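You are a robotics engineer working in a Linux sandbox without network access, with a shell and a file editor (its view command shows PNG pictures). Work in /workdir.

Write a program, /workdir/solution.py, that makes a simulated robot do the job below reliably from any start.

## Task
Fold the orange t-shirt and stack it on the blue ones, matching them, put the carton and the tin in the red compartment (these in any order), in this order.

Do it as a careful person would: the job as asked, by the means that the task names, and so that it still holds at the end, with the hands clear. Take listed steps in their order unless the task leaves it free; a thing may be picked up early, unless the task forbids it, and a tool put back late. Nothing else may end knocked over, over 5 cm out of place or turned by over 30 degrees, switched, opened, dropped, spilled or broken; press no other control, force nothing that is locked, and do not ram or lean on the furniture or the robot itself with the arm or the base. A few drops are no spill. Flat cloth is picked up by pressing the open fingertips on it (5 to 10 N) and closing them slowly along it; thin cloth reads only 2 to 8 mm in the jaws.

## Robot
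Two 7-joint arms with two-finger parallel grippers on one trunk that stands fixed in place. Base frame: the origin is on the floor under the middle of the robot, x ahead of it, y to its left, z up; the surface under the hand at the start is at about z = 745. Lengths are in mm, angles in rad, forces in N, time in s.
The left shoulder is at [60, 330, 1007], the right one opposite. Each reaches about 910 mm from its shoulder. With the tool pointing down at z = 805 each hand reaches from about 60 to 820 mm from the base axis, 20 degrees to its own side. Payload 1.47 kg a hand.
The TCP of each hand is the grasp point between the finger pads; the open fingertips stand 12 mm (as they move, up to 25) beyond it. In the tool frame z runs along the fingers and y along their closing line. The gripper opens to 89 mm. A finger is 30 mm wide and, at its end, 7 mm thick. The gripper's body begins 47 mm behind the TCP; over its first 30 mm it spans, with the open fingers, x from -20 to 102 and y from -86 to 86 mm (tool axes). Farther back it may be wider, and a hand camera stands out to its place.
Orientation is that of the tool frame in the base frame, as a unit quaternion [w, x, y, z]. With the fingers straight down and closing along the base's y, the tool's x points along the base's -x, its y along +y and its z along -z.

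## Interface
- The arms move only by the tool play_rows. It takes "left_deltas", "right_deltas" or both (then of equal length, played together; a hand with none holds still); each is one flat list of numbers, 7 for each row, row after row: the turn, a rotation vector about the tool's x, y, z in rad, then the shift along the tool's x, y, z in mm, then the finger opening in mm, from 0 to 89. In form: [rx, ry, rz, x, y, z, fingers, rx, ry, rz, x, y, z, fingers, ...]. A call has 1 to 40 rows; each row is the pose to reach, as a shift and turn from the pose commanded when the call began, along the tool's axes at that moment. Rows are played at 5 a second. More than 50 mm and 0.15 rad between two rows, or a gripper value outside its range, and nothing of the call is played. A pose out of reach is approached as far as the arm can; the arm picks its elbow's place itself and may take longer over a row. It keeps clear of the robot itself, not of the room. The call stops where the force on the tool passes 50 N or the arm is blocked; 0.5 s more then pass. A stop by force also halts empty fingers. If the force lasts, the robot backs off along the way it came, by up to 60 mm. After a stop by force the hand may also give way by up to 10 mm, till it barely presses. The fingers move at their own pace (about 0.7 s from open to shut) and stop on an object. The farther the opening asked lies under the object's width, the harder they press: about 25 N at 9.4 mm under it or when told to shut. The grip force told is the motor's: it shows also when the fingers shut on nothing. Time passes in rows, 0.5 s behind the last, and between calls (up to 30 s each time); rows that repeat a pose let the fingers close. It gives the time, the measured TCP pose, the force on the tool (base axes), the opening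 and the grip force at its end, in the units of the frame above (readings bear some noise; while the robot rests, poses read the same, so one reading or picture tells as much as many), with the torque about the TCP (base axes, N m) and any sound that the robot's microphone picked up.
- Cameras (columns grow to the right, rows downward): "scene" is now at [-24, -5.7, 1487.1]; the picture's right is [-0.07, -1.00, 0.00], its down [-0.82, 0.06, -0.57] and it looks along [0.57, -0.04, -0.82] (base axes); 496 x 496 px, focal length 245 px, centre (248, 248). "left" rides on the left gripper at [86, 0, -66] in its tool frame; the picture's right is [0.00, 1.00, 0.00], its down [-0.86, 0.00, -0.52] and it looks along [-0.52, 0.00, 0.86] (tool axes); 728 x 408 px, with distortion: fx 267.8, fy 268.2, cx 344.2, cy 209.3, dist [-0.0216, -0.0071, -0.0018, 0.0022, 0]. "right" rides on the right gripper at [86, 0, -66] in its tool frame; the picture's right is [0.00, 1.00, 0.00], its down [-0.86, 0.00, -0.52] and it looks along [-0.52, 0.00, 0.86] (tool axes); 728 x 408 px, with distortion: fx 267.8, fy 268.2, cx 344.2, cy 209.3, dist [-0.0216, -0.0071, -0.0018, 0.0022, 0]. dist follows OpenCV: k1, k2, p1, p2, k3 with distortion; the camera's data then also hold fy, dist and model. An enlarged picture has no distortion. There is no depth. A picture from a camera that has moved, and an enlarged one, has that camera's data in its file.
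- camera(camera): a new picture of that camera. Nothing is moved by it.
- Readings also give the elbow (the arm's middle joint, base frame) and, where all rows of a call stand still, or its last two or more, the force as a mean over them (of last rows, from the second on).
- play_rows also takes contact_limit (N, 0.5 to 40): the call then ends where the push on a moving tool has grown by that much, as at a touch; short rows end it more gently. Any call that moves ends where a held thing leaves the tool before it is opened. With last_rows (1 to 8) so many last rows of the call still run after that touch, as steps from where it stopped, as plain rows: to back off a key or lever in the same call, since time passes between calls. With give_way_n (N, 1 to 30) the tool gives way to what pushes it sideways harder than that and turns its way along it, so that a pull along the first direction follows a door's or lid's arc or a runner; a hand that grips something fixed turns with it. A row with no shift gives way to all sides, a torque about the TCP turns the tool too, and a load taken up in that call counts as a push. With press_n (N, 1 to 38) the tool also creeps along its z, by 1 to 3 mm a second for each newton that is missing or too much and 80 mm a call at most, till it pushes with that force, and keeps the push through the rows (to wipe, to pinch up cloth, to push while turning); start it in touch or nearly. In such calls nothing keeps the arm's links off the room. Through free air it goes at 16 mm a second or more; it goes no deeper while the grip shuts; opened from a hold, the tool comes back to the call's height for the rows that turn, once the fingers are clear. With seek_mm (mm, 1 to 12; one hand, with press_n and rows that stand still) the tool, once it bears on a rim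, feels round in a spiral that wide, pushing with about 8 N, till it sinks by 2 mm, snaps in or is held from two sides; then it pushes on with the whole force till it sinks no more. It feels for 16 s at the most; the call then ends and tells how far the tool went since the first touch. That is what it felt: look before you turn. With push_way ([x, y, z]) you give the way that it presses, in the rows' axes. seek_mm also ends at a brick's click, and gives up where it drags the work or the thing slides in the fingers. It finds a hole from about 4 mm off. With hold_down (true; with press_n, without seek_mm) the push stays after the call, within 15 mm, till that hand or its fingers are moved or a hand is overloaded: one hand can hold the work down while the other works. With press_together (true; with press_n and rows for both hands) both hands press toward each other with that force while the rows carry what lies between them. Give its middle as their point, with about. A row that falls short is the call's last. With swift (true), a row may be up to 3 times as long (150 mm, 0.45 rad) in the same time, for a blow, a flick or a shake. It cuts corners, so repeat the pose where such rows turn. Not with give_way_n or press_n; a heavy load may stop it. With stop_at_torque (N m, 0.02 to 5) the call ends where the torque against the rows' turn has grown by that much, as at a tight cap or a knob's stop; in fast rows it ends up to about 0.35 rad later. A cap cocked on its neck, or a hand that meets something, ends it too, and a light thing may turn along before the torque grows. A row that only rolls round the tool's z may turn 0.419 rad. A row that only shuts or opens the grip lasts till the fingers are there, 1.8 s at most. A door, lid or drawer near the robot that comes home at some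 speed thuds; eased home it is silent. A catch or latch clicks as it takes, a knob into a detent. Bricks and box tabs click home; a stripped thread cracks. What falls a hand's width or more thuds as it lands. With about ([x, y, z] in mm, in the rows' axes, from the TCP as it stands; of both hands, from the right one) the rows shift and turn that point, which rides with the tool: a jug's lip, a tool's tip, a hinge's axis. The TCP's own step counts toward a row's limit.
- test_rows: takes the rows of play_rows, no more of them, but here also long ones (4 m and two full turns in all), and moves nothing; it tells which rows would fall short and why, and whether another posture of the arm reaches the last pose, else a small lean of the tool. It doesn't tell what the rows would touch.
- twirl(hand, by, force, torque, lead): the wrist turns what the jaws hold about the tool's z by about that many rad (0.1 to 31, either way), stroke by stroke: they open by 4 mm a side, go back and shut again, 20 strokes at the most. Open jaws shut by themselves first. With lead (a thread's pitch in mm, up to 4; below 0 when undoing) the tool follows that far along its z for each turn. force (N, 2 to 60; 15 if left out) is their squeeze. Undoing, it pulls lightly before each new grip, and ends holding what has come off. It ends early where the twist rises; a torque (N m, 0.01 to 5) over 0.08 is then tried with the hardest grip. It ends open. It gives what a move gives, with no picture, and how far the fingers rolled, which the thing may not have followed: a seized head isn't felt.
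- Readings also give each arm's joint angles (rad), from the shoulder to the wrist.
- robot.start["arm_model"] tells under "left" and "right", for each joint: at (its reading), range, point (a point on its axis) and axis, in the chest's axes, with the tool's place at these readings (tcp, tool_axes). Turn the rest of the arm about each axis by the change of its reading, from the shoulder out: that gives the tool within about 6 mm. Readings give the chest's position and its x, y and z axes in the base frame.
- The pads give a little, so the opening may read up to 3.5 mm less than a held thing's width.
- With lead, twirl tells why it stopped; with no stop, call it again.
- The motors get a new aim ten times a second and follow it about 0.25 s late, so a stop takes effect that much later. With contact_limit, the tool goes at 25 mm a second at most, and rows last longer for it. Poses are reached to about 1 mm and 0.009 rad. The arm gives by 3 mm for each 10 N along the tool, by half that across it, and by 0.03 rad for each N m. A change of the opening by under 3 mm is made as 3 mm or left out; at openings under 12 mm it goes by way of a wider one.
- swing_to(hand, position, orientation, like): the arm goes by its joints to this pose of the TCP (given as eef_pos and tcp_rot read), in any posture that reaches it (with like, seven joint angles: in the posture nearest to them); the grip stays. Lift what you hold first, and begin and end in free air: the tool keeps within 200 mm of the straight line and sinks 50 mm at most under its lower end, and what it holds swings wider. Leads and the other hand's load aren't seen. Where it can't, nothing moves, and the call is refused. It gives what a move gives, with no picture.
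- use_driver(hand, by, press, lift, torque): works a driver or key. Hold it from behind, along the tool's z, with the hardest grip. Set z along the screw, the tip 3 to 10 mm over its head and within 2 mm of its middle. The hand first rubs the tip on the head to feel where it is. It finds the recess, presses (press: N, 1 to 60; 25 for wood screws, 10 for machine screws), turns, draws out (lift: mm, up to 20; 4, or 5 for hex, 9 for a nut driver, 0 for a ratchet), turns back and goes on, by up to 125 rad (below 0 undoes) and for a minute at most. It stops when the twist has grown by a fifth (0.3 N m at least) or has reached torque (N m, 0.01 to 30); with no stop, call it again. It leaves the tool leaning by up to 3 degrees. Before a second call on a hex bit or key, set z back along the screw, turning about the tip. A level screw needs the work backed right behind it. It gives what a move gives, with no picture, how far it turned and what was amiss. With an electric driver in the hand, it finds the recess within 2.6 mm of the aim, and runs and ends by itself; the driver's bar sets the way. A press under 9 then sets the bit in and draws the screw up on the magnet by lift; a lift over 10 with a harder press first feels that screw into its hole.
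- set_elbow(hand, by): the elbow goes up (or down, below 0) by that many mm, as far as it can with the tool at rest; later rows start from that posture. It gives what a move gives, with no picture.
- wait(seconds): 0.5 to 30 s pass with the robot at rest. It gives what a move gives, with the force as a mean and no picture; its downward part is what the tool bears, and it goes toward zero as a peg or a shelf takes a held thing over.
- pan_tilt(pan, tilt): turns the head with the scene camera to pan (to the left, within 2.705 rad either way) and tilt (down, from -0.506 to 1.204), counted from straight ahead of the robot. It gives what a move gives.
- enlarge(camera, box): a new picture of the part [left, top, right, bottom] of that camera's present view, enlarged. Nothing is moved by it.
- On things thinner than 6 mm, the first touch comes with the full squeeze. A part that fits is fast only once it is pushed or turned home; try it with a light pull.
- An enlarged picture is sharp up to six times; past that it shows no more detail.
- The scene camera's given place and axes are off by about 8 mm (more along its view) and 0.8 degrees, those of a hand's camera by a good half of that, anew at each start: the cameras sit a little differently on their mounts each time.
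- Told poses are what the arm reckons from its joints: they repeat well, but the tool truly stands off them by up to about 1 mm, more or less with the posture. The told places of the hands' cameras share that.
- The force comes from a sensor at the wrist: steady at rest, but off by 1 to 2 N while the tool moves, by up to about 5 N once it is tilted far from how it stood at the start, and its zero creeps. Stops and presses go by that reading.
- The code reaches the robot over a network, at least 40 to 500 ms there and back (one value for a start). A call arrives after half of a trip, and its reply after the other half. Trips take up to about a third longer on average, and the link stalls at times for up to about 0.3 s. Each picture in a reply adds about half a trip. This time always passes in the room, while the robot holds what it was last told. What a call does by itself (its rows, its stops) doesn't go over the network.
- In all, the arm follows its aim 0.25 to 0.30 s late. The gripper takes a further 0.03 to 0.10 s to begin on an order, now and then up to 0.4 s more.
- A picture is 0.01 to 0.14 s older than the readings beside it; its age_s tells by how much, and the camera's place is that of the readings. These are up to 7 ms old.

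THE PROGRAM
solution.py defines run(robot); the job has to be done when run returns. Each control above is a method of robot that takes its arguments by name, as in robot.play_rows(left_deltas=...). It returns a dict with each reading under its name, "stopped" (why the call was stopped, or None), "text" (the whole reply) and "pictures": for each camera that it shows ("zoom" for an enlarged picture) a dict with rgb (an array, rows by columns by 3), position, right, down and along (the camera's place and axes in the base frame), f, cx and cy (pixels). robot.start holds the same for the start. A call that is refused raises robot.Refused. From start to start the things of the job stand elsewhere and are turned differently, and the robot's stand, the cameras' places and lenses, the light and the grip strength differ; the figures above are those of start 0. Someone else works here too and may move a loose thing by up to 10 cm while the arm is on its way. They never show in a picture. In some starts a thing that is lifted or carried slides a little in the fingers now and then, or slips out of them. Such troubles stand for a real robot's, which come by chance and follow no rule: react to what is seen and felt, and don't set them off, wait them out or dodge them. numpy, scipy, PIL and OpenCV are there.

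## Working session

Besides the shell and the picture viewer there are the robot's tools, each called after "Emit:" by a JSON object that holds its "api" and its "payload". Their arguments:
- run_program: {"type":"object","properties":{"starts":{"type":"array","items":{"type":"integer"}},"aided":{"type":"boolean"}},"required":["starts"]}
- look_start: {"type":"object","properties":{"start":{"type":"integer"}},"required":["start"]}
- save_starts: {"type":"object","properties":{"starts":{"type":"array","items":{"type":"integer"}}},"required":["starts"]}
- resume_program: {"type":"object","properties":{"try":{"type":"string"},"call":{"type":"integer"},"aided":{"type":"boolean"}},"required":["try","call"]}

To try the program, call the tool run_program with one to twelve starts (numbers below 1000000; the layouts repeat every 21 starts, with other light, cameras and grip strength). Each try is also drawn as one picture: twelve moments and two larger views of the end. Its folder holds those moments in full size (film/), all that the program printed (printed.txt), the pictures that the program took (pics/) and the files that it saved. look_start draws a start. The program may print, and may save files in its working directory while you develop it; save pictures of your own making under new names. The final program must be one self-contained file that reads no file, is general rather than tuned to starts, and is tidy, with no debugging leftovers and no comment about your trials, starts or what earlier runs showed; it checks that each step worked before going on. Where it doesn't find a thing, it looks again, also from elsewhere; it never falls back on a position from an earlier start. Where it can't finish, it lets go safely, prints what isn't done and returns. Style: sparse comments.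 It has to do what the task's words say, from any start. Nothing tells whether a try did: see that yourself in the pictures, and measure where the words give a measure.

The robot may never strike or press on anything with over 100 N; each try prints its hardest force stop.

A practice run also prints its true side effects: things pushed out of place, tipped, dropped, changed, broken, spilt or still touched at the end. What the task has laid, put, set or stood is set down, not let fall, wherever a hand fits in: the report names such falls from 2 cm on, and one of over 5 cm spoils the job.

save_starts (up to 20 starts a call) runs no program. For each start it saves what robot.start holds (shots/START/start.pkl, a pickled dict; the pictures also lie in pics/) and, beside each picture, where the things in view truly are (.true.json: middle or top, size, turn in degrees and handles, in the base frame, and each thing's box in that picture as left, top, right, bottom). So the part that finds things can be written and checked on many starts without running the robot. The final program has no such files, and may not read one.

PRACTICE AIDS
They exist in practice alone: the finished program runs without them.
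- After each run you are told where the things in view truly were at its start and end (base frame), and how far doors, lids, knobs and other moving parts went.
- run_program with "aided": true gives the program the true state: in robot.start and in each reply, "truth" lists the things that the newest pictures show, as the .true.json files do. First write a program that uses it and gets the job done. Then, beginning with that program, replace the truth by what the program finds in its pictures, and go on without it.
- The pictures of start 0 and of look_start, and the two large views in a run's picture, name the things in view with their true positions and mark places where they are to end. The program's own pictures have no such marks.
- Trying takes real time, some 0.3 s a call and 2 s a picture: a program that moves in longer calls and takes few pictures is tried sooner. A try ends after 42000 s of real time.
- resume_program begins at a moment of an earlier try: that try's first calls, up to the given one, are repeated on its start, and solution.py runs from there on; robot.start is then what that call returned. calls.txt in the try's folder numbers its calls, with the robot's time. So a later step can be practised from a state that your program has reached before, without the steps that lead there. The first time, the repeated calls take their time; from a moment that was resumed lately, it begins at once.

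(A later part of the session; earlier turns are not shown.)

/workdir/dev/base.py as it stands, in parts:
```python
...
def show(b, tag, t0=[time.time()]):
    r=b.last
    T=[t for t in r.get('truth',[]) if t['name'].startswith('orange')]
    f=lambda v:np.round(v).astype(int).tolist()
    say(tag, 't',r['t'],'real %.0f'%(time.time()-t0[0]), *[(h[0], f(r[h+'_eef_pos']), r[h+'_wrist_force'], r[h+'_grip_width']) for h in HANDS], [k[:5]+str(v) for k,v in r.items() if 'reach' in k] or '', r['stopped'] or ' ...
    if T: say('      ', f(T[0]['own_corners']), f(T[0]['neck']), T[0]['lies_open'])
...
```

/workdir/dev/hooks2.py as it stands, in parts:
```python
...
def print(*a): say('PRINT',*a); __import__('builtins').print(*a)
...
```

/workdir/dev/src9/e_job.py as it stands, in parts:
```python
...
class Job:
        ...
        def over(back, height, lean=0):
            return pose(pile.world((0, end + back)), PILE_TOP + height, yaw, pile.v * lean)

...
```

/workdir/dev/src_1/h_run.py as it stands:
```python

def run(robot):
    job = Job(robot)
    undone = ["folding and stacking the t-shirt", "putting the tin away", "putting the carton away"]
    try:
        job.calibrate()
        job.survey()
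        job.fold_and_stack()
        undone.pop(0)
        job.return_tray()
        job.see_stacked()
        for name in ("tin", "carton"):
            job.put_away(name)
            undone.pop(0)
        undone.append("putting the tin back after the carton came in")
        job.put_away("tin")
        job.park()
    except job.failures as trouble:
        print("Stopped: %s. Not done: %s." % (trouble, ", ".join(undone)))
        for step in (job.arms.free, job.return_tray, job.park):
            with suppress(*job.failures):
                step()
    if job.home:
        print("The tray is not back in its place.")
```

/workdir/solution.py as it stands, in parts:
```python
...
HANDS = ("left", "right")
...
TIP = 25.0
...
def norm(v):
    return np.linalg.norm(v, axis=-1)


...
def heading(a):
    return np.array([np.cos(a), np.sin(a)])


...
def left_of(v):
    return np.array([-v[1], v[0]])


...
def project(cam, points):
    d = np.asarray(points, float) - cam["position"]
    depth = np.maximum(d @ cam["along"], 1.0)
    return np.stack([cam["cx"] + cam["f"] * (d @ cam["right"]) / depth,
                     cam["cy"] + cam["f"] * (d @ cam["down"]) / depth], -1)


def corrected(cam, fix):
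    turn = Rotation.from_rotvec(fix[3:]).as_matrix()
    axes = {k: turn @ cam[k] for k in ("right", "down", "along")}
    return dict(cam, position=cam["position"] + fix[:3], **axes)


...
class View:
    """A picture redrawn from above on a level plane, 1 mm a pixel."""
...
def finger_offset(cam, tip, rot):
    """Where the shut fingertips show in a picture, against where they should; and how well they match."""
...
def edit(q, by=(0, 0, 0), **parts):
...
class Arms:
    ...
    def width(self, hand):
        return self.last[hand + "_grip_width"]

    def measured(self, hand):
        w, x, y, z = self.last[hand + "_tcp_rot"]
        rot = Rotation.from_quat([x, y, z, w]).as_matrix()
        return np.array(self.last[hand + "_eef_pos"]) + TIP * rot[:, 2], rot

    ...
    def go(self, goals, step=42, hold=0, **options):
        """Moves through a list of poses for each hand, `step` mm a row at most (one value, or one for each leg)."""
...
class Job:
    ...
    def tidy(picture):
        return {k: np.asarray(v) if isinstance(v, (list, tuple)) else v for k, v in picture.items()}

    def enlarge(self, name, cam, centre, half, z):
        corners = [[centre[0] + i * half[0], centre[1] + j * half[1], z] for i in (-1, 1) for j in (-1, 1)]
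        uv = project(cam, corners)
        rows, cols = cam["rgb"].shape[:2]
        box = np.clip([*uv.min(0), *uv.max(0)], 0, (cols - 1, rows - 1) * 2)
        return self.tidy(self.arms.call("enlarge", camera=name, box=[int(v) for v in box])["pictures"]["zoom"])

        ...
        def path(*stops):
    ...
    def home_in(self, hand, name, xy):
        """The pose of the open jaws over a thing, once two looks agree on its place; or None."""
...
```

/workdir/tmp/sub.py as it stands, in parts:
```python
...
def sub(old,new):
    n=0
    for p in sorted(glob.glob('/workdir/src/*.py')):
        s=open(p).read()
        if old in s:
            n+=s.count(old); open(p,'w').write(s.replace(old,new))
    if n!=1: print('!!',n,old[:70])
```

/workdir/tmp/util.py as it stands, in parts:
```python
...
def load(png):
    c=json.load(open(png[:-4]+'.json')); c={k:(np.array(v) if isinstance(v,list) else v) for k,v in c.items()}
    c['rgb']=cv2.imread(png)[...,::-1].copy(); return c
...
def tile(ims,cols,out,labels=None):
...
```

```bash
cd /workdir; cat src/g_things.py src/h_run.py; sed -n 225,306p src/f_fold.py; cat dev/stage.py dev/s2.py
```

```text
    def fold_and_stack(self):
        for attempt in range(12):
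            try:
                axes = self.spread(attempt)
                for fold in (self.first_side, self.second_side, self.fold_half):
                    axes = fold(axes)
                if self.stack(axes):
                    return
                print("The t-shirt does not match the pile closely.")
                if attempt > 8:
                    return
                self.return_tray()
            except self.failures as trouble:
                print("Starting over with the t-shirt:", trouble)
                self.arms.free()
        raise Trouble("the t-shirt could not be folded")

    # ---- the carton and the tin

    def close_view(self, hand, xy, height=170):
        return self.look_down(hand, xy, (150, 190), TABLE + 26, height).blank(self.shirt.line)

    def from_above(self, hand, name, xy):
        looks = (FIND[name](self.close_view(hand, xy + aside)) for aside in ((0, 0), (0, -60), (0, 60), (60, 0)))
        return next(filter(None, looks), None)

    def tip_back(self, hand, xy):
        """If the tin stands on its edge, tips it onto its bottom by a rising push on its lid."""
        box = find_tin_on_edge(self.close_view(hand, xy))
        box = box and find_tin_on_edge(self.close_view(hand, box.centre))
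        if box and box.short < 36 and not self.on_tray(box.centre, 50):
            xy, way = box.centre, heading(wrap(box.yaw + PI / 2, PI))
            view = self.close_view(hand, xy + 100 * way)
            if (view.colour("reddish") & view.inside(xy + rectangle(22, 22))).sum() < 60:
                way = -way
            path = [pose(xy + out * way, height, yaw_for(hand, xy, way))
                    for out, height in ((38, 150), (38, 90), (38, 18), (26, 18), (-4, 46), (-18, 47), (-18, 170))]
            self.arms.swing(hand, path[0])
            self.arms.go({hand: path[1:]}, step=(12, 20, 6, 5, 5, 40))

    def locate(self, name):
        """Where a thing is: on the table as the head sees it, else in the tray, else wherever a hand's camera finds it."""
        seen = self.see_things()
        if name in seen:
            return seen[name]
        places = [("right", self.tray.world(p)) for p in ((0, 134), (60, 134), (260, 60))]
        for hand, xy in places + [("left", (x, y)) for y in (0, 300) for x in (380, 600)]:
            view = self.close_view(hand, xy, 260)
            if box := FIND[name](view) or name == "tin" and find_tin_on_edge(view):
                return box.centre
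        raise Trouble("the %s is not in sight" % name)

    def home_in(self, hand, name, xy):
        """The pose of the open jaws over a thing, once two looks agree on its place; or None."""
        box = self.from_above(hand, name, xy)
        if box is None and name == "tin":
            self.tip_back(hand, xy)
        for _ in range(4):
            if box is None or self.on_tray(box.centre, 62):
                return None
            closing, beside = heading(box.yaw), self.things.get("carton", box.centre + 999) - box.centre
            if name == "tin":
                closing = left_of(unit(beside)) if norm(beside) < 130 else self.tray.u
            turn = wrap(angle(self.tray.u) - angle(closing), PI)
            q = pose(box.centre, 45, yaw_for(hand, box.centre, closing, turn, camera=(1, 0)), grip=89)
            self.arms.go({hand: q}, hold=1)
            box = FIND[name](self.glance(hand, q[:2], (70, 70), TABLE + 25)) or self.from_above(hand, name, q[:2])
            if box:
                # The side that faces the camera widens the outline.
                box.centre += heading(q[3]) * max(0, box.short - 51) / 2
                if norm(box.centre - q[:2]) < 8:
                    return edit(q, xy=box.centre)

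    def set_down(self, hand, rest):
        """Lowers the held thing till it touches. If that is well above the height `rest`, it is tried a little aside."""
        arms, above = self.arms, self.arms.q[hand]
        for aside in (0, 9, -9, 0):
            q = edit(above, by=(*aside * self.tray.v, 0))
            arms.go({hand: [edit(arms.q[hand], height=q[2]), q]})
            arms.go({hand: edit(q, height=rest - 7)}, step=4, contact_limit=4)
            if arms.q[hand][2] < rest + 6:
                return

    def bring(self, hand, size, path, rest):
        """Shuts the jaws to the path's opening and, if they hold a thing of this size, carries it along and sets it down."""
        arms = self.arms
        arms.go({hand: edit(arms.q[hand], grip=path[0][6])}, hold=5)
        if size - 6 < arms.width(hand) < size + 2:
            arms.go({hand: path}, step=30)
            if arms.width(hand) > size - 6:
                self.set_down(hand, rest)

    def release(self, hand, size):
        q = edit(self.arms.q[hand], grip=min(89, max(size, self.arms.width(hand)) + 16))
        self.arms.go({hand: [q, q, q, edit(q, by=(0, 0, 35)), edit(q, height=170)]}, step=(40, 40, 40, 20, 46))

    def shift(self, hand, name, xy, places, floor, rise=33):
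        """Takes a thing and carries it low by way of some places, rising for the tray or the other thing."""
        arms, (size, squeeze, low) = self.arms, GRIP[name]
        q = self.home_in(hand, name, xy)
        if q is None:
            return
        arms.go({hand: edit(q, height=40)})
        if not arms.go({hand: edit(q, height=low)}, step=8, contact_limit=5):
            way, yaw = np.linspace(q[:2], places[0], 30), q[3] + wrap(angle(self.tray.v) - q[3], PI)
            blocked = any(norm(way - p).min() < 95 for other, p in self.things.items() if other != name)
            q = edit(q, height=low + (33 if blocked else 7), grip=size - squeeze)
            path = [edit(q, xy=p, height=low + rise if i else q[2], yaw=yaw) for i, p in enumerate(places)]
            self.bring(hand, size, [q] + path, low + floor)
        self.release(hand, size)
        self.things.pop(name, None)

    def take_out(self, name, box):
        """Brings a thing that lies badly in or by the tray out onto the table. The jaws shut along the nearest rim."""
        arms, size = self.arms, 50
        closing = self.tray.u if abs(self.tray.local(box.centre)[0]) < 75 else self.tray.v
        if name == "carton":
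            closing = heading(angle(closing) + wrap(box.yaw - angle(closing), PI / 2))
            size = 70 if abs(closing @ heading(box.yaw)) > 0.5 else 50
        q = pose(box.centre, 55, yaw_for("right", box.centre, closing, camera=(1, 1)), grip=size + 19)
        arms.swing("right", edit(q, height=150))
        arms.go({"right": q})
        if arms.go({"right": edit(q, height=0)}, step=3, contact_limit=3):
            arms.go({"right": edit(arms.q["right"], by=(0, 0, 5))})
        low = arms.q["right"][2]
        q = edit(q, height=low + 31, grip=size - GRIP[name][1])
        self.bring("right", size, [q, edit(q, xy=self.tray.world((235, 133)))], low - FELT)
        self.release("right", size)

    def lies_flat(self, xy):
        """Whether the shut fingertips get down to just over a flat-lying thing's top without a touch."""
        arms, q = self.arms, pose(xy, FELT + 30, yaw_for("right", xy, self.tray.v, camera=(1, 1)))
        arms.swing("right", edit(q, height=150))
        arms.go({"right": edit(q, height=70)}, hold=2)
        touch = arms.go({"right": q}, step=4, contact_limit=3)
        arms.go({"right": edit(q, height=170)})
        return not touch

    def other_place(self):
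        """Where along the compartment the thing that is already in it lies now; 0 if there is none."""
        for name in self.put:
            if box := FIND[name](self.over_tray(FELT + 25).blank(self.shirt.line)):
                self.put[name] = self.tray.local(box.centre)[0]
        return sum(self.put.values())

    def put_away(self, name):
        """Puts a thing in the half of the red compartment that the other leaves free."""
        self.put.pop(name, None)
        for _ in range(10):
            xy = self.locate(name)
            if not self.on_tray(xy, 140) and (distance("right", xy) > 600 or xy[1] > 110):
                halfway = np.array([max(470, self.near + 130), max(-120, self.tray.origin[1] + 270)])
                self.shift("left", name, xy, [halfway], 0)
                continue
            self.find_tray(self.over_tray(7))
            need(self.tray.origin[1] > self.right - 130, "the tray has come too near the wall")
            felt, other, outside = self.tray.moved(0, 133), self.other_place(), not self.on_tray(xy, 78)
            place = PLACE[name] * (1 if other < 0 else -1)
            if outside and self.put and abs(other) < 30:
                self.put_away(*self.put)
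            elif outside:
                self.shift("right", name, xy, felt.world([(215, -20), (200, 0), (place, 0)]), FELT, 42 if other > 0 else 33)
            elif box := self.from_above("right", name, xy):
                u, v = felt.local(box.centre)
                inside = abs(v) < 19 and abs(u) + GRIP[name][0] / 2 < 129 and abs(u - other) > (58 if other else 36)
                if inside and (abs(u - place) < 25 or self.lies_flat(box.centre)):
                    self.put[name] = u
                    return
                self.take_out(name, box)
        raise Trouble("the %s does not get into the red compartment" % name)

    def put_both_away(self):
        """The tin is seen to twice, since the carton may have shifted it."""
        self.see_stacked()
        for name in ("tin", "carton", "tin"):
            try:
                self.put_away(name)
            except self.failures as trouble:
                print("Leaving the %s:" % name, trouble)
                self.arms.free()


def run(robot):
    job, stacked = Job(robot), False
    try:
        job.calibrate()
        job.survey()
        job.fold_and_stack()
        stacked = True
        job.return_tray()
        job.put_both_away()
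        job.park()
    except job.failures as trouble:
        print("Stopped:", trouble)
        for step in (job.arms.free, job.return_tray, job.park):
            with suppress(*job.failures):
                step()
    if not stacked:
        print("Not done: folding and stacking the t-shirt.")
    for name in sorted(GRIP.keys() - job.put.keys()):
        print("Not done: putting the %s in the red compartment." % name)
    if job.tray_moved():
        print("Not done: putting the tray back in its place.")
        return self.see_bundle(axes.moved(0, 300))

    def see_bundle(self, axes):
        return need(self.see_shirt(axes.origin, (200, 240), z=14).bundle_axes(axes), "the t-shirt is not folded square")

    # ---- stacking

    def slide_tray(self, goal):
        """Pushes the tray's side with the tips of the open fingers till its middle is at the goal's origin."""
        arms, shift = self.arms, goal.origin - self.tray.origin
        inward = self.tray.u * np.sign(shift @ self.tray.u)
        aside = np.clip(shift @ self.tray.v / (shift @ inward), -0.4, 0.4)
        shift = (shift @ inward) * (inward + aside * self.tray.v)
        touch = self.tray.world((0, -25 - TRAY[0] * aside)) - (TRAY[0] + 15) * inward
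        q = pose(touch, -5, yaw_for("right", touch, self.tray.v, camera=-inward), grip=84)
        end = edit(q, by=(*shift, 0), yaw=q[3] + wrap(angle(goal.v) - angle(self.tray.v)))
        q = edit(q, by=(*-22 * inward, 0))
        arms.swing("right", edit(q, height=170))
        arms.go({"right": edit(q, height=85)})
        if not arms.go({"right": q}, step=8, contact_limit=5):
            arms.go({"right": [edit(q, xy=touch), end]}, step=(8, 16))
            self.tray = Axes(self.tray.origin + arms.q["right"][:2] - touch, goal.v)
        q = edit(arms.q["right"], by=(*-12 * inward, 0))
        arms.go({"right": [q, edit(q, height=170)]})
        self.find_tray(self.over_tray(7))

    def tray_moved(self):
        return self.home is not None and abs(self.home.local(self.tray.origin)[0]) > 12

    def return_tray(self):
        for _ in range(4):
            if self.tray_moved():
                self.slide_tray(self.home)

    def fetch_pile(self):
        """Only the right hand reaches the pile where it stands, so the tray comes nearer for both hands to lay the shirt."""
        self.find_tray(self.over_tray(7))
        self.home = self.home or self.tray
        for _ in range(3):
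            tray = self.tray
            across = min(-200, self.shirt.line[:, 1].min() - 50 - TRAY @ np.abs([tray.u[1], tray.v[1]])) - tray.origin[1]
            if across < 30:
                break
            ahead = np.clip((520 - tray.origin[0]) / across, -0.3 + tray.u[0], 0.3 + tray.u[0])
            self.slide_tray(Axes(tray.origin + across * np.array([ahead, 1]), tray.v))
        for _ in range(2):
            if box := find_pile(self.over_tray(PILE_TOP - 3)):
                return Axes(box.centre, heading(box.yaw))
            self.find_tray(self.look(self.tray.origin, (300, 320), TABLE + 7))
        raise Trouble("the blue pile is not in sight")

    def lay_on(self, pile, axes, floor, aside):
        shirt, gap = self.shirt, 40
        row = shirt.end(axes, -1, 0) + 50
        centre = (shirt.reach(axes, 1, row) - shirt.reach(axes, -1, row)) / 2
        across = {h: centre + 66 * SIDE[h] for h in HANDS}
        points = {h: axes.world((u, shirt.end(axes, -1, u) + gap - 6)) for h, u in across.items()}
        site = pile.moved(aside, gap - 133)
        self.take(points, -axes.v, gap, site, thick=22, least=2.7, floor=floor)
        self.hang_and_lay(site, 200, gap, give=4, ease=2, drag=40, lean=0.3, floor=PILE_TOP, end=16, step=26)

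    def see_stacked(self):
        view = self.over_tray(PILE_TOP + 15)
        self.shirt = Shirt(view, need(view.blobs(view.colour("orange")), "the t-shirt is not on the pile")[0])
        return self.shirt

    def stack(self, axes):
        """Lays the folded shirt on the pile. Returns whether it lies neatly, with its edges on the pile's."""
        pile, aside = self.fetch_pile(), 0
        axes = self.see_bundle(axes)
        for floor in (0, PILE_TOP, PILE_TOP):
            self.lay_on(pile, axes, floor, aside)
            shirt = self.see_stacked()
            axes, local = need(shirt.bundle_axes(pile), "the t-shirt came unfolded"), pile.local(shirt.line)
            if not shirt.neat(axes):
                break
            if abs(np.r_[local.min(0) + PILE, local.max(0) - PILE]).max() < 21:
                return True
            near = local[local[:, 1] < local[:, 1].min() + 60, 0]
            aside = np.clip(near.min() + near.max() - local[:, 0].min() - local[:, 0].max(), -20, 20) / 2
        return False


class Wrap:
    def __init__(s, r):
        s.r = r; s.start = {**r.start, **r.camera(camera="scene")}; s.Refused = r.Refused; s.truth = {}
    def __getattr__(s, n):
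        def f(**a):
            rep = getattr(s.r, n)(**a)
            for t in rep.get("truth") or []:
                s.truth[t["name"]] = t
            if rep.get("stopped") or rep.get("sound"):
                print("  ", n, str(rep.get("stopped"))[:70], rep.get("sound") or "")
            return rep
        return f
    def tell(s, label):
        s.camera(camera="scene"); s.camera(camera="right")
        print(label, [(n, s.truth[n].get("centre") or s.truth[n].get("top"), s.truth[n].get("tilt")) for n in ("tin", "carton", "red compartment") if n in s.truth])

def stage(robot):
    w = Wrap(robot); job = Job(w); job.arms.free(); job.calibrate(); job.survey(); job.see_shirt()
    return w, job

def stand_on_edge(job, hand, at, c):
    arms = job.arms
    job.shift(hand, "tin", job.locate("tin"), [at], 0)
    xy = job.home_in(hand, "tin", at)[:2]
    yaw = yaw_for(hand, at, left_of(c), camera=c)
    q = pose(xy - 3 * c, 3, yaw, -0.28 * c, grip=80)
    arms.go({hand: [edit(q, height=60), edit(q, height=30), q]}, step=(30, 20, 8)); q = edit(q, grip=38)
    arms.go({hand: q}, hold=5)
    arms.go({hand: [edit(q, height=50), edit(q, lean=0.98 * c, height=40)]}, step=25)
    arms.go({hand: edit(arms.q[hand], height=8)}, step=3, contact_limit=2)
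    o = edit(arms.q[hand], grip=80); back = -frame(o)[:, 2]
    arms.go({hand: [o, o, o, o, edit(o, by=70 * back), edit(o, by=70 * back + (0, 0, 100)), edit(o, height=200, lean=(0, 0))]}, step=20)
    job.things.pop("tin", None)

def run(robot):
    w, job = stage(robot)
    op = Job.other_place
    def spy(s): r = op(s); print("other", dict(s.put)); return r
    Job.other_place = spy
    job.put_both_away(); job.park(); print(job.put)
```

```bash
cd /workdir; d=$(ls -d */034_start245 2>/dev/null || find . -maxdepth 3 -name "034_start245"); echo $d; sed -n 200,240p $d/calls.txt | cut -c1-230; ls $d $d/pics | tail -50; cat tmp/util.py
```

```text
runs/034_start245
200 424.1 s play_rows
201 425.1 s play_rows
202 426.5 s play_rows
203 429.0 s play_rows
204 431.6 s swing_to
205 431.6 s enlarge
206 433.4 s swing_to
207 434.8 s play_rows
208 434.9 s enlarge
209 435.9 s swing_to
210 437.3 s play_rows
211 437.4 s enlarge
212 439.8 s swing_to
213 441.3 s play_rows
214 441.3 s enlarge
215 443.2 s play_rows
216 443.5 s enlarge
217 444.4 s play_rows
218 446.8 s play_rows
219 449.0 s play_rows
220 451.1 s swing_to
221 451.1 s enlarge
222 452.9 s swing_to
223 454.4 s play_rows
224 454.5 s enlarge
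225 455.5 s swing_to
226 457.0 s play_rows
227 457.1 s enlarge
228 459.5 s swing_to
229 461.0 s play_rows
230 461.0 s enlarge
231 462.8 s play_rows
232 462.8 s enlarge
233 463.7 s play_rows
234 465.9 s play_rows
235 468.1 s play_rows
236 470.9 s swing_to
237 470.9 s enlarge
238 473.6 s swing_to
239 475.8 s play_rows
240 475.9 s enlarge
322_zoom.json
322_zoom.png
327_zoom.json
327_zoom.png
330_zoom.json
330_zoom.png
333_zoom.json
333_zoom.png
336_zoom.json
336_zoom.png
338_zoom.json
338_zoom.png
344_zoom.json
344_zoom.png
347_zoom.json
347_zoom.png
350_zoom.json
350_zoom.png
353_zoom.json
353_zoom.png
355_zoom.json
355_zoom.png
360_zoom.json
360_zoom.png
363_zoom.json
363_zoom.png
367_zoom.json
367_zoom.png
370_zoom.json
370_zoom.png
372_zoom.json
372_zoom.png
377_zoom.json
377_zoom.png
380_zoom.json
380_zoom.png
383_zoom.json
383_zoom.png
386_zoom.json
386_zoom.png
388_zoom.json
388_zoom.png
399_zoom.json
399_zoom.png
402_zoom.json
402_zoom.png
405_zoom.json
405_zoom.png
408_zoom.json
408_zoom.png
import sys,pickle,json,glob,numpy as np,cv2
def load(png):
    c=json.load(open(png[:-4]+'.json')); c={k:(np.array(v) if isinstance(v,list) else v) for k,v in c.items()}
    c['rgb']=cv2.imread(png)[...,::-1].copy(); return c
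def proj(cam,P):
    d=np.asarray(P,float)-cam['position']; z=d@cam['along']; x=d@cam['right']/z; y=d@cam['down']/z
    if cam.get('dist') is not None:
        k1,k2,p1,p2,k3=cam['dist']; r=x*x+y*y; s=1+r*(k1+r*(k2+r*k3)); x,y=x*s+2*p1*x*y+p2*(r+2*x*x),y*s+p1*(r+2*y*y)+2*p2*x*y
    return np.stack([cam['cx']+cam['f']*x,cam['cy']+cam.get('fy',cam['f'])*y],-1)
def rect(cam,c,hx=300,hy=300,z=748,s=1.0,grid=0):
    X,Y=np.meshgrid(c[0]+hx-np.arange(int(2*hx*s))/s,c[1]+hy-np.arange(int(2*hy*s))/s,indexing='ij')
    uv=proj(cam,np.stack([X,Y,0*X+z],-1)).astype(np.float32)
    im=cv2.remap(cam['rgb'],uv[...,0],uv[...,1],cv2.INTER_LINEAR)
    if grid:
        for x in range(-2000,2000,grid):
            r=int((c[0]+hx-x)*s); k=int((c[1]+hy-x)*s)
            if 0<=r<im.shape[0]: im[r,::3]=(0,255,255); cv2.putText(im,str(x),(0,r),0,.35,(0,0,0),1)
            if 0<=k<im.shape[1]: im[::3,k]=(0,255,255); cv2.putText(im,str(x),(k,10),0,.35,(0,0,0),1)
    return im
def tile(ims,cols,out,labels=None):
    rows=[]
    ims=[np.ascontiguousarray(i) for i in ims]
    for i,l in zip(ims,labels or []): cv2.putText(i,str(l),(4,24),0,0.55,(0,255,0),2)
    for r in range(0,len(ims),cols):
        h=max(i.shape[0] for i in ims[r:r+cols])
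        rows.append(np.hstack([np.pad(i,((0,h-i.shape[0]),(0,2),(0,0))) for i in ims[r:r+cols]]))
    W=max(r.shape[1] for r in rows)
    cv2.imwrite(out,np.vstack([np.pad(r,((0,2),(0,W-r.shape[1]),(0,0))) for r in rows])[...,::-1])
```

View /workdir/tmp/a.png

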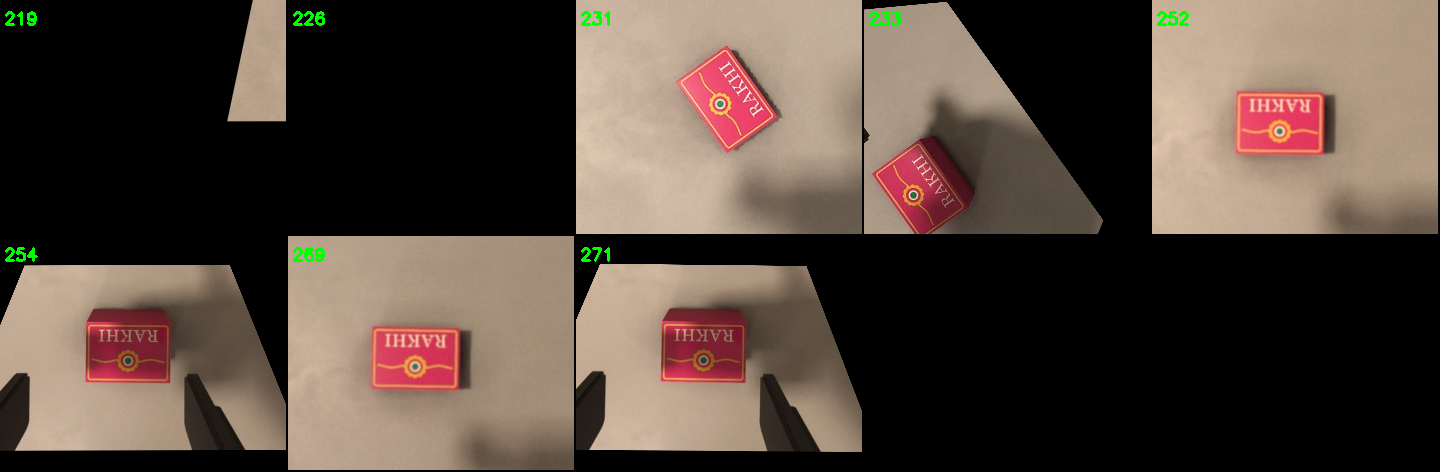

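View /workdir/tmp/o1.png

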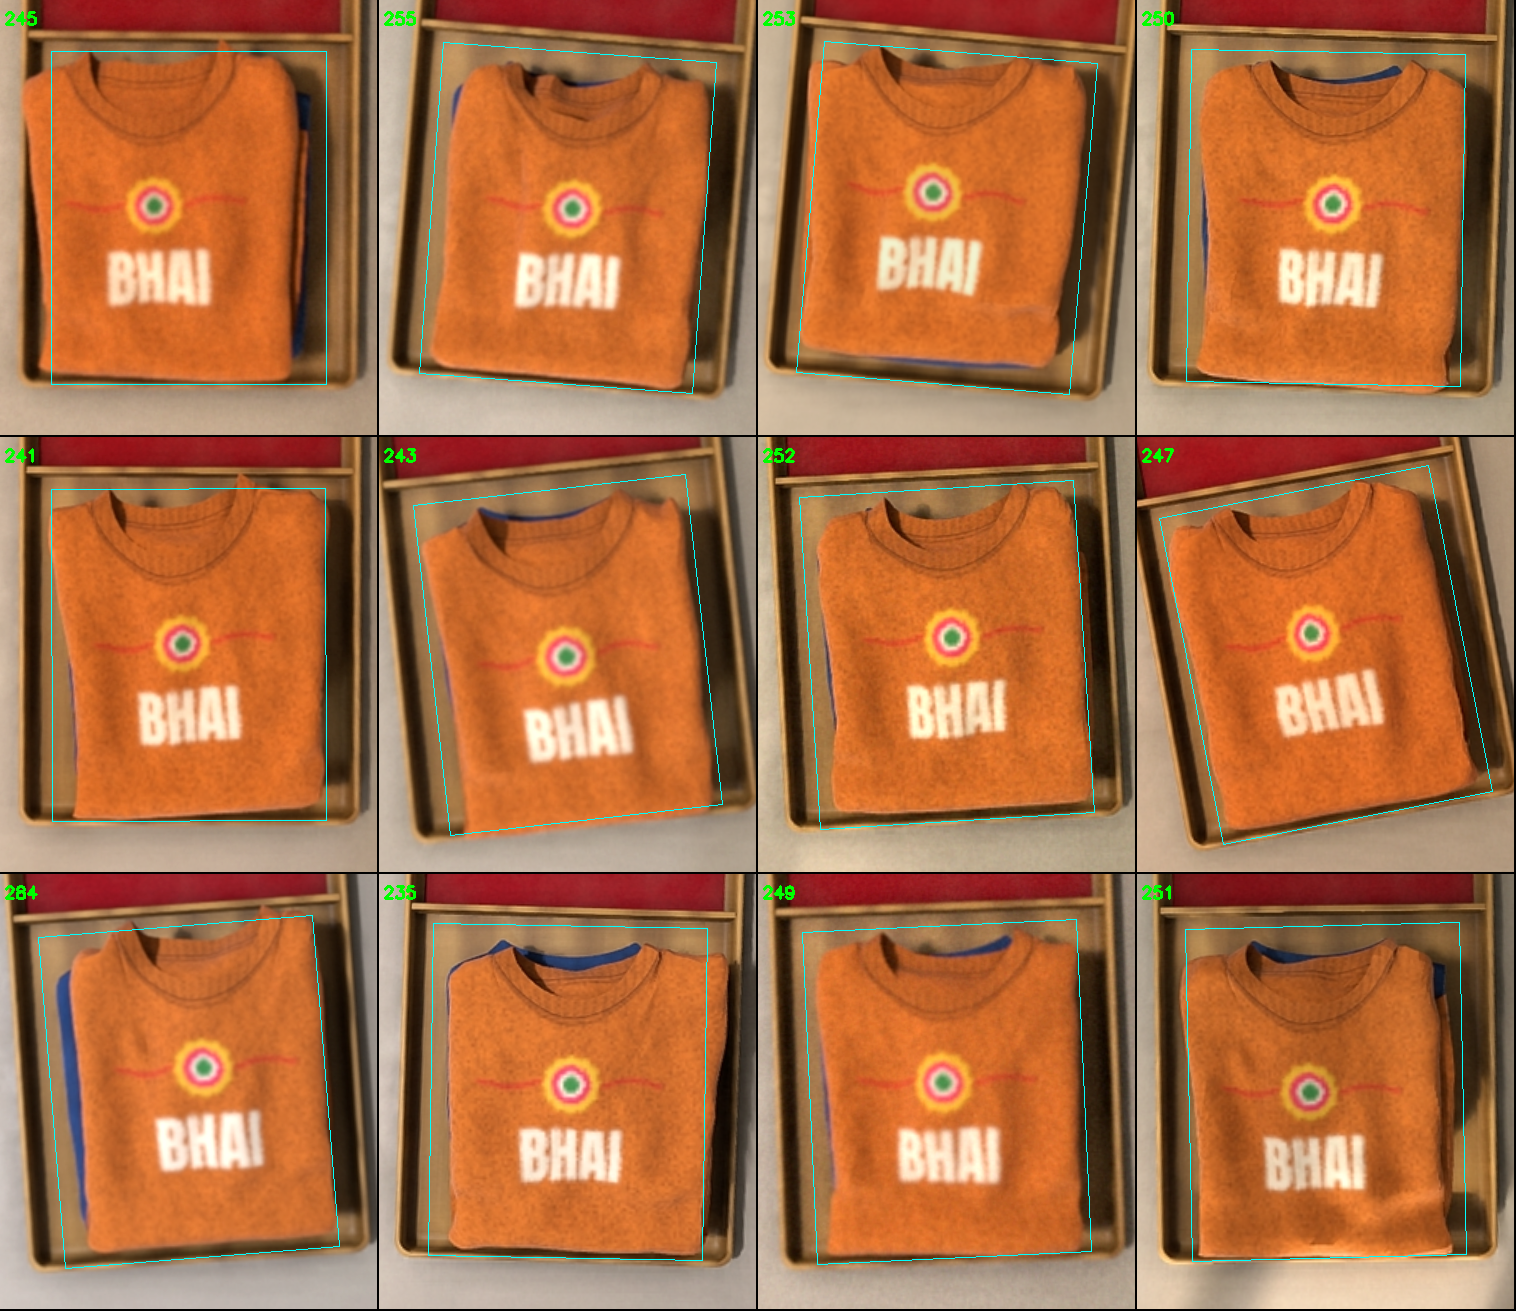

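```bash
cd /workdir; ls shots | tr '\n' ' '; ls runs | wc -l; ls shots/0 shots/0/pics; cat shots/0/pics/*right.json; echo; cat shots/0/pics/*right.true.json | head -c 1500; cat tmp/neat.py | head -60
```

```text
0 1 10 11 12 13 14 15 16 17 18 19 2 25 26 27 28 29 3 30 31 32 33 34 35 36 4 5 6 7 8 9 218
shots/0:
pics
start.pkl

shots/0/pics:
000_left.json
000_left.png
000_left.true.json
000_right.json
000_right.png
000_right.true.json
000_scene.json
000_scene.png
000_scene.true.json
{"position": [357.2, -130.6, 1111.0], "right": [0.0011, 1.0, 0.0005], "down": [0.8564, -0.0013, 0.5162], "along": [0.5162, -0.0002, -0.8564], "f": 267.8, "cx": 344.2, "cy": 209.3, "fy": 268.2, "dist": [-0.0216, -0.0071, -0.0018, 0.0022, 0], "model": "radial", "age_s": 0.021}
{"time_s": 0.0, "things": [{"name": "orange t-shirt", "centre": [657.0, 272.0, 777.0], "corners": [[564.0, 336.0, 749.0], [689.0, 148.0, 753.0], [750.0, 215.0, 747.0], [600.0, 380.0, 748.0]], "top_z": 856.0, "own_corners": [[578.0, 278.0, 746.0], [651.0, 276.0, 746.0], [693.0, 167.0, 746.0], [613.0, 356.0, 746.0]], "lies_open": 0.21, "neck": [737.0, 238.0, 750.0], "box": [499, 198, 650, 311]}, {"name": "carton", "centre": [389.0, 164.0, 757.0], "size": [70.0, 50.0, 24.0], "yaw": 0.0, "tilt": 0, "foot_top_z": [745.0, 769.0], "box": [550, 45, 631, 112]}, {"name": "red compartment", "top": [561.0, -519.0, 750.0], "size": [248.0, 80.0], "yaw": -86.0}, {"name": "tin", "centre": [281.0, 200.0, 758.0], "size": [50.0, 50.0, 26.0], "yaw": -113.0, "tilt": 0, "foot_top_z": [745.0, 771.0], "box": [621, -53, 695, 10]}]}# neatness of the last stack of tidy runs, from the hand camera's views of the pile before and after
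import sys,glob,cv2,numpy as np
sys.path.insert(0,'..')
import solution as S
from util import *
pre=sys.argv[1]; ims=[];lab=[]
for s in sys.argv[2].split(','):
    pile=None; res=[]
    for p in sorted(glob.glob(f'../runs/{pre}_start{s}/pics/*_zoom.png')):
        c=load(p)
        if not 1150<c['position'][2]<1300: continue
        ctr=c['position'][:2]
        b=S.find_pile(S.View(c,ctr,(240,210),745+44))
        if b and b.fill>.85: pile=S.Axes(b.centre,S.heading(b.yaw)); continue
        if pile is None or S.norm(ctr-pile.origin)>70 or abs(pile.local(ctr)[0])>25: continue
        v=S.View(c,ctr,(240,210),745+62); L=v.blobs(v.colour('orange'))
        if not L or S.area(L[0])<25000: continue
        sh=S.Shirt(v,L[0]); loc=pile.local(sh.line); box=S.Box(sh.line)
        ax=S.Axes(box.centre,S.heading(S.angle(pile.v)+S.wrap(box.yaw-S.angle(pile.v),S.PI/2)))
        out=[np.max(r)-np.median(r) for r in (sh.reaches(ax,1,-100,90),sh.reaches(ax,-1,-100,90))]
        col=sh.collar(ax.reversed())[0]
        res.append((p[-12:-9],c,pile,'edges L%+d R%+d T%+d B%+d size %+d %+d fill %.2f out %d %d collar %+d turn %+d crease %.3f'%(loc[:,0].max()-94.5,-loc[:,0].min()-94.5,loc[:,1].max()-114.5,-loc[:,1].min()-114.5,*(np.ptp(ax.local(sh.line),axis=0)-2*S.PILE),box.fill,*out,ax.local(col)[0],np.degrees(S.wrap(S.angle(ax.v)-S.angle(pile.v))),sh.creases(ax.world(S.rectangle(75,85))))))
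    for r in res[:-1]: print(' ('+s,r[0],r[3]+')')
    if not res: print(s,'none'); continue
    n,c,pile,txt=res[-1]; print(s,n,txt)
    im=rect(c,pile.origin,150,130,z=807,s=1.45); im=np.clip(im*(225/np.percentile(im[...,0],90)),0,255).astype(np.uint8)
    cv2.polylines(im,[np.round(((pile.origin+(150,130))-pile.world(S.rectangle(94.5,114.5)))[:,::-1]*1.45).astype(np.int32)],True,(0,255,255),1)
    ims.append(im); lab.append(s)
tile(ims,4,'o.png',lab)
```

Emit:
{"api": "save_starts", "payload": {"starts": [245,255,253,250,241,243,252,247,284,235,249,251]}}

```text
shots/245: start.pkl, pics/000_scene.true.json, pics/000_right.true.json, pics/000_left.true.json
shots/255: start.pkl, pics/000_scene.true.json, pics/000_right.true.json, pics/000_left.true.json
shots/253: start.pkl, pics/000_scene.true.json, pics/000_right.true.json, pics/000_left.true.json
shots/250: start.pkl, pics/000_scene.true.json, pics/000_right.true.json, pics/000_left.true.json
shots/241: start.pkl, pics/000_scene.true.json, pics/000_right.true.json, pics/000_left.true.json
shots/243: start.pkl, pics/000_scene.true.json, pics/000_right.true.json, pics/000_left.true.json
shots/252: start.pkl, pics/000_scene.true.json, pics/000_right.true.json, pics/000_left.true.json
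shots/247: start.pkl, pics/000_scene.true.json, pics/000_right.true.json, pics/000_left.true.json
shots/284: start.pkl, pics/000_scene.true.json, pics/000_right.true.json, pics/000_left.true.json
shots/235: start.pkl, pics/000_scene.true.json, pics/000_right.true.json, pics/000_left.true.json
shots/249: start.pkl, pics/000_scene.true.json, pics/000_right.true.json, pics/000_left.true.json
shots/251: start.pkl, pics/000_scene.true.json, pics/000_right.true.json, pics/000_left.true.json
```

```bash
cd /workdir/tmp; cat > hc1.py <<'E'
from util import *
ims=[];lab=[]
for s in (245,255,253,250,241,243):
    for h in ('left','right'):
        c=load(f'../shots/{s}/pics/000_{h}.png'); print(s,h,c['f'],c['cx'],c['cy'],c['dist'])
        ims.append(c['rgb'][150:408,160:530]); lab.append(f'{s}{h[0]}')
tile(ims,4,'a.png',lab)
E
python3 hc1.py
```

```text
245 left 267.8 344.2 209.3 [-0.0216 -0.0071 -0.0018  0.0022  0.    ]
245 right 267.8 344.2 209.3 [-0.0216 -0.0071 -0.0018  0.0022  0.    ]
255 left 267.8 344.2 209.3 [-0.0216 -0.0071 -0.0018  0.0022  0.    ]
255 right 267.8 344.2 209.3 [-0.0216 -0.0071 -0.0018  0.0022  0.    ]
253 left 267.8 344.2 209.3 [-0.0216 -0.0071 -0.0018  0.0022  0.    ]
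253 right 267.8 344.2 209.3 [-0.0216 -0.0071 -0.0018  0.0022  0.    ]
250 left 267.8 344.2 209.3 [-0.0216 -0.0071 -0.0018  0.0022  0.    ]
250 right 267.8 344.2 209.3 [-0.0216 -0.0071 -0.0018  0.0022  0.    ]
241 left 267.8 344.2 209.3 [-0.0216 -0.0071 -0.0018  0.0022  0.    ]
241 right 267.8 344.2 209.3 [-0.0216 -0.0071 -0.0018  0.0022  0.    ]
243 left 267.8 344.2 209.3 [-0.0216 -0.0071 -0.0018  0.0022  0.    ]
243 right 267.8 344.2 209.3 [-0.0216 -0.0071 -0.0018  0.0022  0.    ]
```

View /workdir/tmp/a.png

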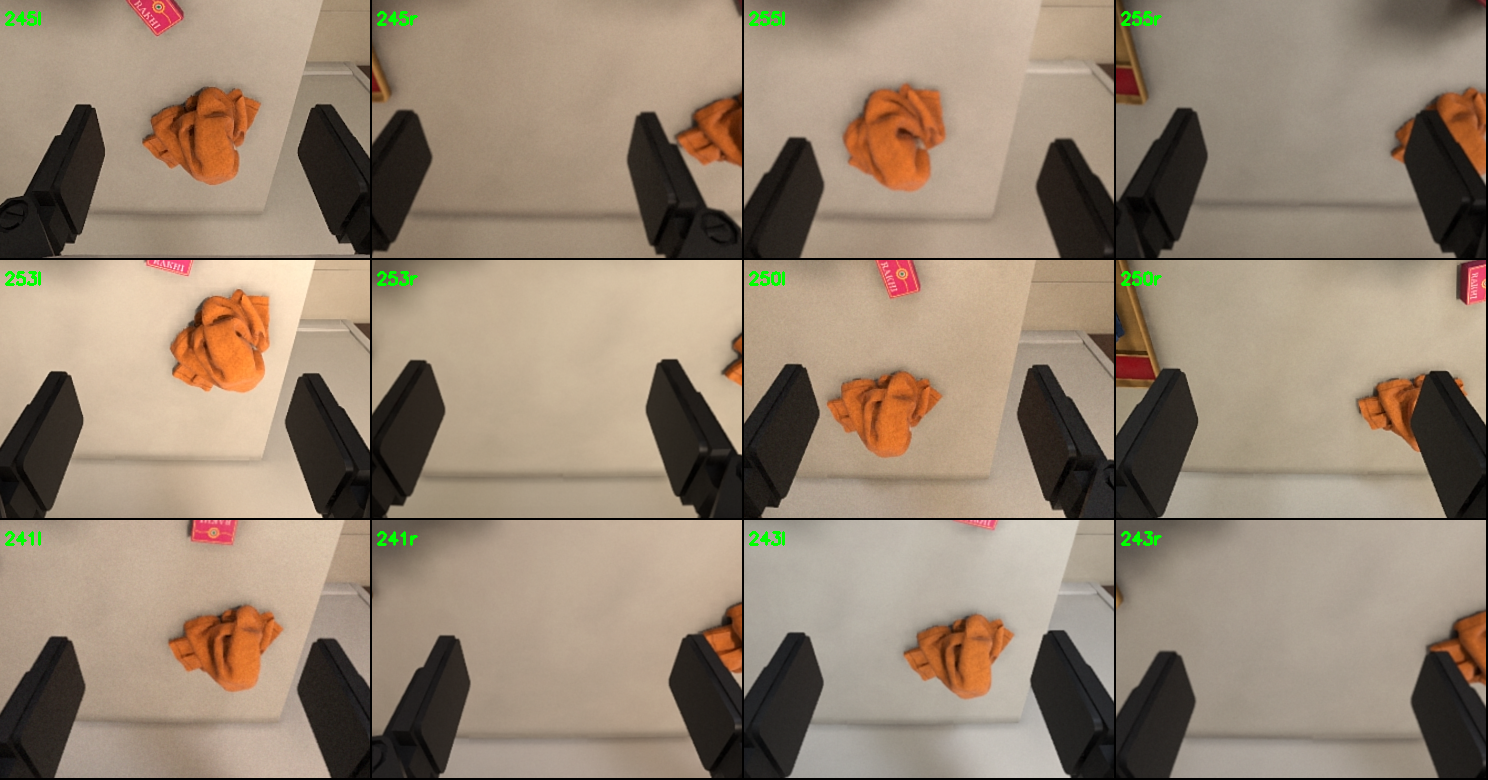

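```bash
cd /workdir/tmp; cat sub.py; cat > e.py <<'E'
from sub import sub
sub('''def finger_offset(cam, tip, rot):
    """Where the shut fingertips show in a picture, against where they should; and how well they match."""
    def silhouette(margin, back):
        box = [tip + rot @ [i * (15 + margin), j * (6 + margin), z]
''','''def find_fingertip(cam, tip, rot, thick):
    """Where a fingertip shows in a picture, near where it should; or None."""
    def silhouette(margin, back):
        box = [tip + rot @ [i * (15 + margin), j * (thick / 2 + margin), z]
''')
sub('''        return np.zeros(2), 0
''','''        return None
''')
sub('''    return np.array([col - span, row - span], float), score.max()
''','''    if score.max() > 0.6:
        return project(cam, tip) + (col - span, row - span)


def camera_error(tips, shift, turn):
    """The shift and turn of a camera, of about the given sizes, that put fingertips where its pictures show them."""
    seen = [(cam, tip, uv) for cam, tip, uv in tips if uv is not None]
    scale = np.repeat([shift, turn], 3)

    def misfit(fix):
        errors = [(project(corrected(cam, fix), tip) - uv) * norm(tip - cam["position"]) / cam["f"] for cam, tip, uv in seen]
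        return np.concatenate([*errors, fix / scale])

    return least_squares(misfit, np.zeros(6), loss="soft_l1", f_scale=2, x_scale=scale).x
''')
sub('''                offset, score = finger_offset(cam, tip, rot)
                if score > 0.6:
                    seen.append((cam, tip, project(cam, tip) + offset))
            self.arms.go({h: edit(self.arms.q[h], height=210) for h in HANDS})

        def misfit(fix):
            errors = [(project(corrected(cam, fix), tip) - uv) * norm(tip - cam["position"]) / cam["f"] for cam, tip, uv in seen]
            return np.concatenate([*errors, fix[:3] / 7, fix[3:] / 0.011])

        self.fix = least_squares(misfit, np.zeros(6), loss="soft_l1", f_scale=2, x_scale=[7] * 3 + [0.011] * 3).x
''','''                seen.append((cam, tip, find_fingertip(cam, tip, rot, 12)))
            self.arms.go({h: edit(self.arms.q[h], height=210) for h in HANDS})
        self.fix = camera_error(seen, 7, 0.011)
''')
sub('''            if len(seen) >= 6:
''','''            if sum(uv is not None for *_, uv in seen) >= 6:
''')
E
python3 e.py; cd ..; cat src/*.py > solution.py; cd tmp
cat > hc2.py <<'E'
import sys; sys.path.insert(0,'..')
import solution as S, os
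from util import *
from scipy.spatial.transform import Rotation
def err(s,h,verbose=False):
    st=pickle.load(open(f'../shots/{s}/start.pkl','rb'))
    cam=S.Job.tidy(st['pictures'][h]); w,x,y,z=st[h+'_tcp_rot']; rot=Rotation.from_quat([x,y,z,w]).as_matrix()
    p=np.array(st[h+'_eef_pos']); wd=st[h+'_grip_width']
    tips=[p+rot@(0,k*(wd+7)/2,12) for k in (1,-1)]
    seen=[(cam,t,S.find_fingertip(cam,t,rot,7)) for t in tips]
    fix=S.camera_error(seen,5,0.007).reshape(2,3)@rot
    if verbose: return fix,seen,cam,wd,rot
    return fix
if __name__=='__main__':
    F=[];ims=[];lab=[]
    for s in sorted(map(int,os.listdir('../shots'))):
        for h in S.HANDS:
            fix,seen,cam,wd,rot=err(s,h,True); F.append(np.r_[fix[0],np.degrees(fix[1])])
            if any(u is None for *_,u in seen) or wd<88 or s>200 and h=='right': print(s,h,wd,[None if u is None else (u-S.project(c,t)).round() for c,t,u in seen],F[-1].round(1))
            if s in (245,255,250,243):
                im=cam['rgb'].copy(); c2=S.corrected(cam,(fix@rot.T).ravel())
                for c,t,u in seen:
                    box=[t+rot@[i*15,j*3.5,z] for i in (-1,1) for j in (-1,1) for z in (-25,0)]
                    cv2.polylines(im,[cv2.convexHull(S.project(c2,box).round().astype(np.int32))],True,(0,255,255),1)
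                ims.append(im[200:408,160:530]); lab.append(f'{s}{h[0]}')
    F=np.array(F); print(len(F),F.mean(0).round(2),F.std(0).round(2),abs(F).max(0).round(1))
    tile(ims,4,'a.png',lab)
E
python3 hc2.py
```

```text
import glob
def sub(old,new):
    n=0
    for p in sorted(glob.glob('/workdir/src/*.py')):
        s=open(p).read()
        if old in s:
            n+=s.count(old); open(p,'w').write(s.replace(old,new))
    if n!=1: print('!!',n,old[:70])
235 right 88.8 [array([ 7., -3.]), array([15., -2.])] [ 1.9 -4.5 -3.   0.  -0.   0.1]
241 right 88.7 [array([15., -3.]), array([17.,  2.])] [ 0.5 -6.4 -0.7 -0.1 -0.   0.2]
243 right 88.9 [array([13., 16.]), array([-4., 17.])] [-0.3 -1.7  8.3 -0.   0.1  0.1]
245 right 88.7 [array([-34.,   4.]), array([-28.,  -4.])] [ 2.1 12.7 -1.8  0.2  0.  -0.4]
247 right 88.8 [array([-8., -2.]), array([ 0., -1.])] [ 2.3  1.6 -2.9 -0.1 -0.   0. ]
249 right 88.8 [array([6., 2.]), array([-5., -3.])] [-3.8 -0.2  3.2  0.2 -0.  -0.2]
250 right 88.8 [array([11., -7.]), array([-4., -8.])] [-7.4 -1.3  2.9  0.1 -0.  -0. ]
251 right 88.8 [array([-9., 10.]), array([-1., 11.])] [ 6.4  2.  -0.2 -0.1  0.   0. ]
252 right 88.9 [array([  5., -10.]), array([ 9., -8.])] [-1.7 -2.8 -3.2 -0.1 -0.   0.1]
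253 right 88.8 [array([ -9., -13.]), array([-11., -13.])] [-5.1  3.9 -2.1 -0.  -0.1 -0. ]
255 right 88.8 [array([ 4., -6.]), array([10., -6.])] [ 0.  -2.8 -3.1  0.  -0.   0. ]
284 right 88.8 [array([ 3., -7.]), array([ 0., -8.])] [-3.5 -0.6 -0.6  0.  -0.  -0. ]
88 [-0.42 -0.31  0.32  0.   -0.    0.  ] [3.55 3.32 3.8  0.08 0.03 0.11] [ 9.9 12.7  9.7  0.2  0.1  0.4]
```

View /workdir/tmp/a.png

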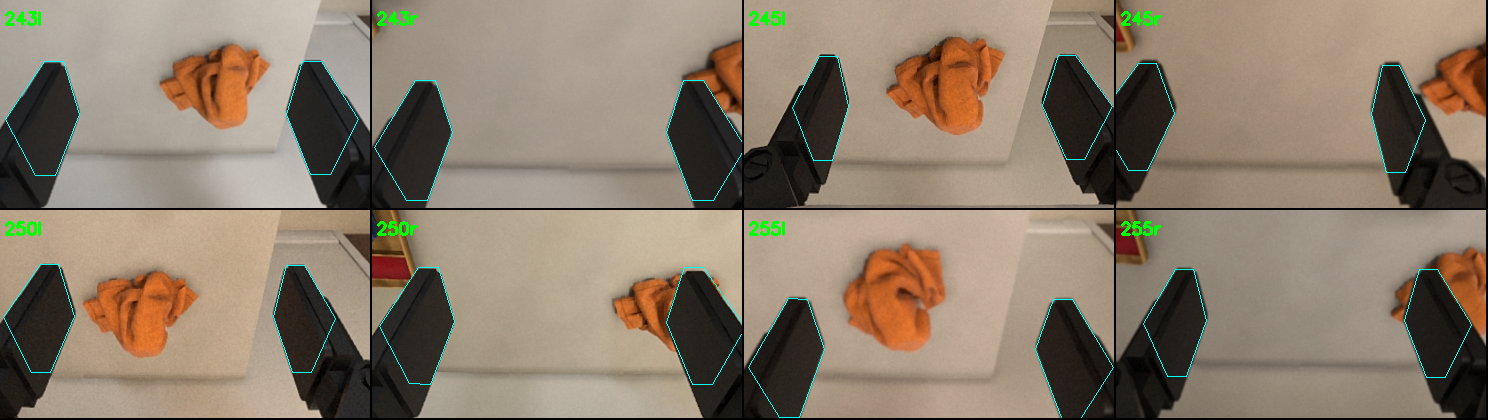

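```bash
cd /workdir/tmp; cat > e.py <<'E'
from sub import sub
sub('''        self.fix = np.zeros(6)
''','''        self.fix = np.zeros(6)
        self.mount = {h: self.mount_error(h, self.tidy(robot.start["pictures"][h])) for h in HANDS}
''')
sub('''        return View(self.enlarge(hand, cam, xy, half, z), xy, half, z)
''','''        fix = (self.mount[hand] @ rot.T).ravel()
        return View(corrected(self.enlarge(hand, corrected(cam, fix), xy, half, z), fix), xy, half, z)

    def mount_error(self, hand, cam):
        """How a hand's camera is shifted and turned, in the tool's axes, by where the open fingertips show."""
        tip, rot = self.arms.measured(hand)
        tips = [tip + rot @ (0, side * (self.arms.width(hand) + 7) / 2, 12 - TIP) for side in (1, -1)]
        return camera_error([(cam, p, find_fingertip(cam, p, rot, 7)) for p in tips], 5, 0.007).reshape(2, 3) @ rot
''')
sub('''        q = self.home_in(hand, name, xy)
        if q is None:
            return
        arms.go({hand: edit(q, height=40)})
        if not arms.go({hand: edit(q, height=low)}, step=8, contact_limit=5):
            way,''','''        over = self.home_in(hand, name, xy)
        if over is None:
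            return
        if self.straddle(hand, over, low):
            q = arms.q[hand]
            way,''')
sub('''    def set_down(self, hand, rest):''','''    def straddle(self, hand, over, height):
        """Lowers the open jaws round a thing. If a finger lands on it, they are tried a little aside."""
        arms = self.arms
        for aside in (0, 7, -7):
            q = edit(over, by=(*aside * left_of(heading(over[3])), 0), height=40)
            arms.go({hand: [edit(arms.q[hand], height=40), q]})
            if not arms.go({hand: edit(q, height=height)}, step=8, contact_limit=5):
                return True
        return False

    def set_down(self, hand, rest):''')
E
python3 e.py; cd ..; cat src/*.py > solution.py; awk 'length>130' solution.py; ls runs/034_start245; cat runs/034_start245/printed.txt | tail; ls runs/034_start245/pics | head -5
```

```text
calls.txt
film
film.png
pics
printed.txt
solution.py
Leaving the carton: the carton does not get into the red compartment
Not done: putting the carton in the red compartment.
Not done: putting the tray back in its place.
000_left.json
000_left.png
000_right.json
000_right.png
000_scene.json
```

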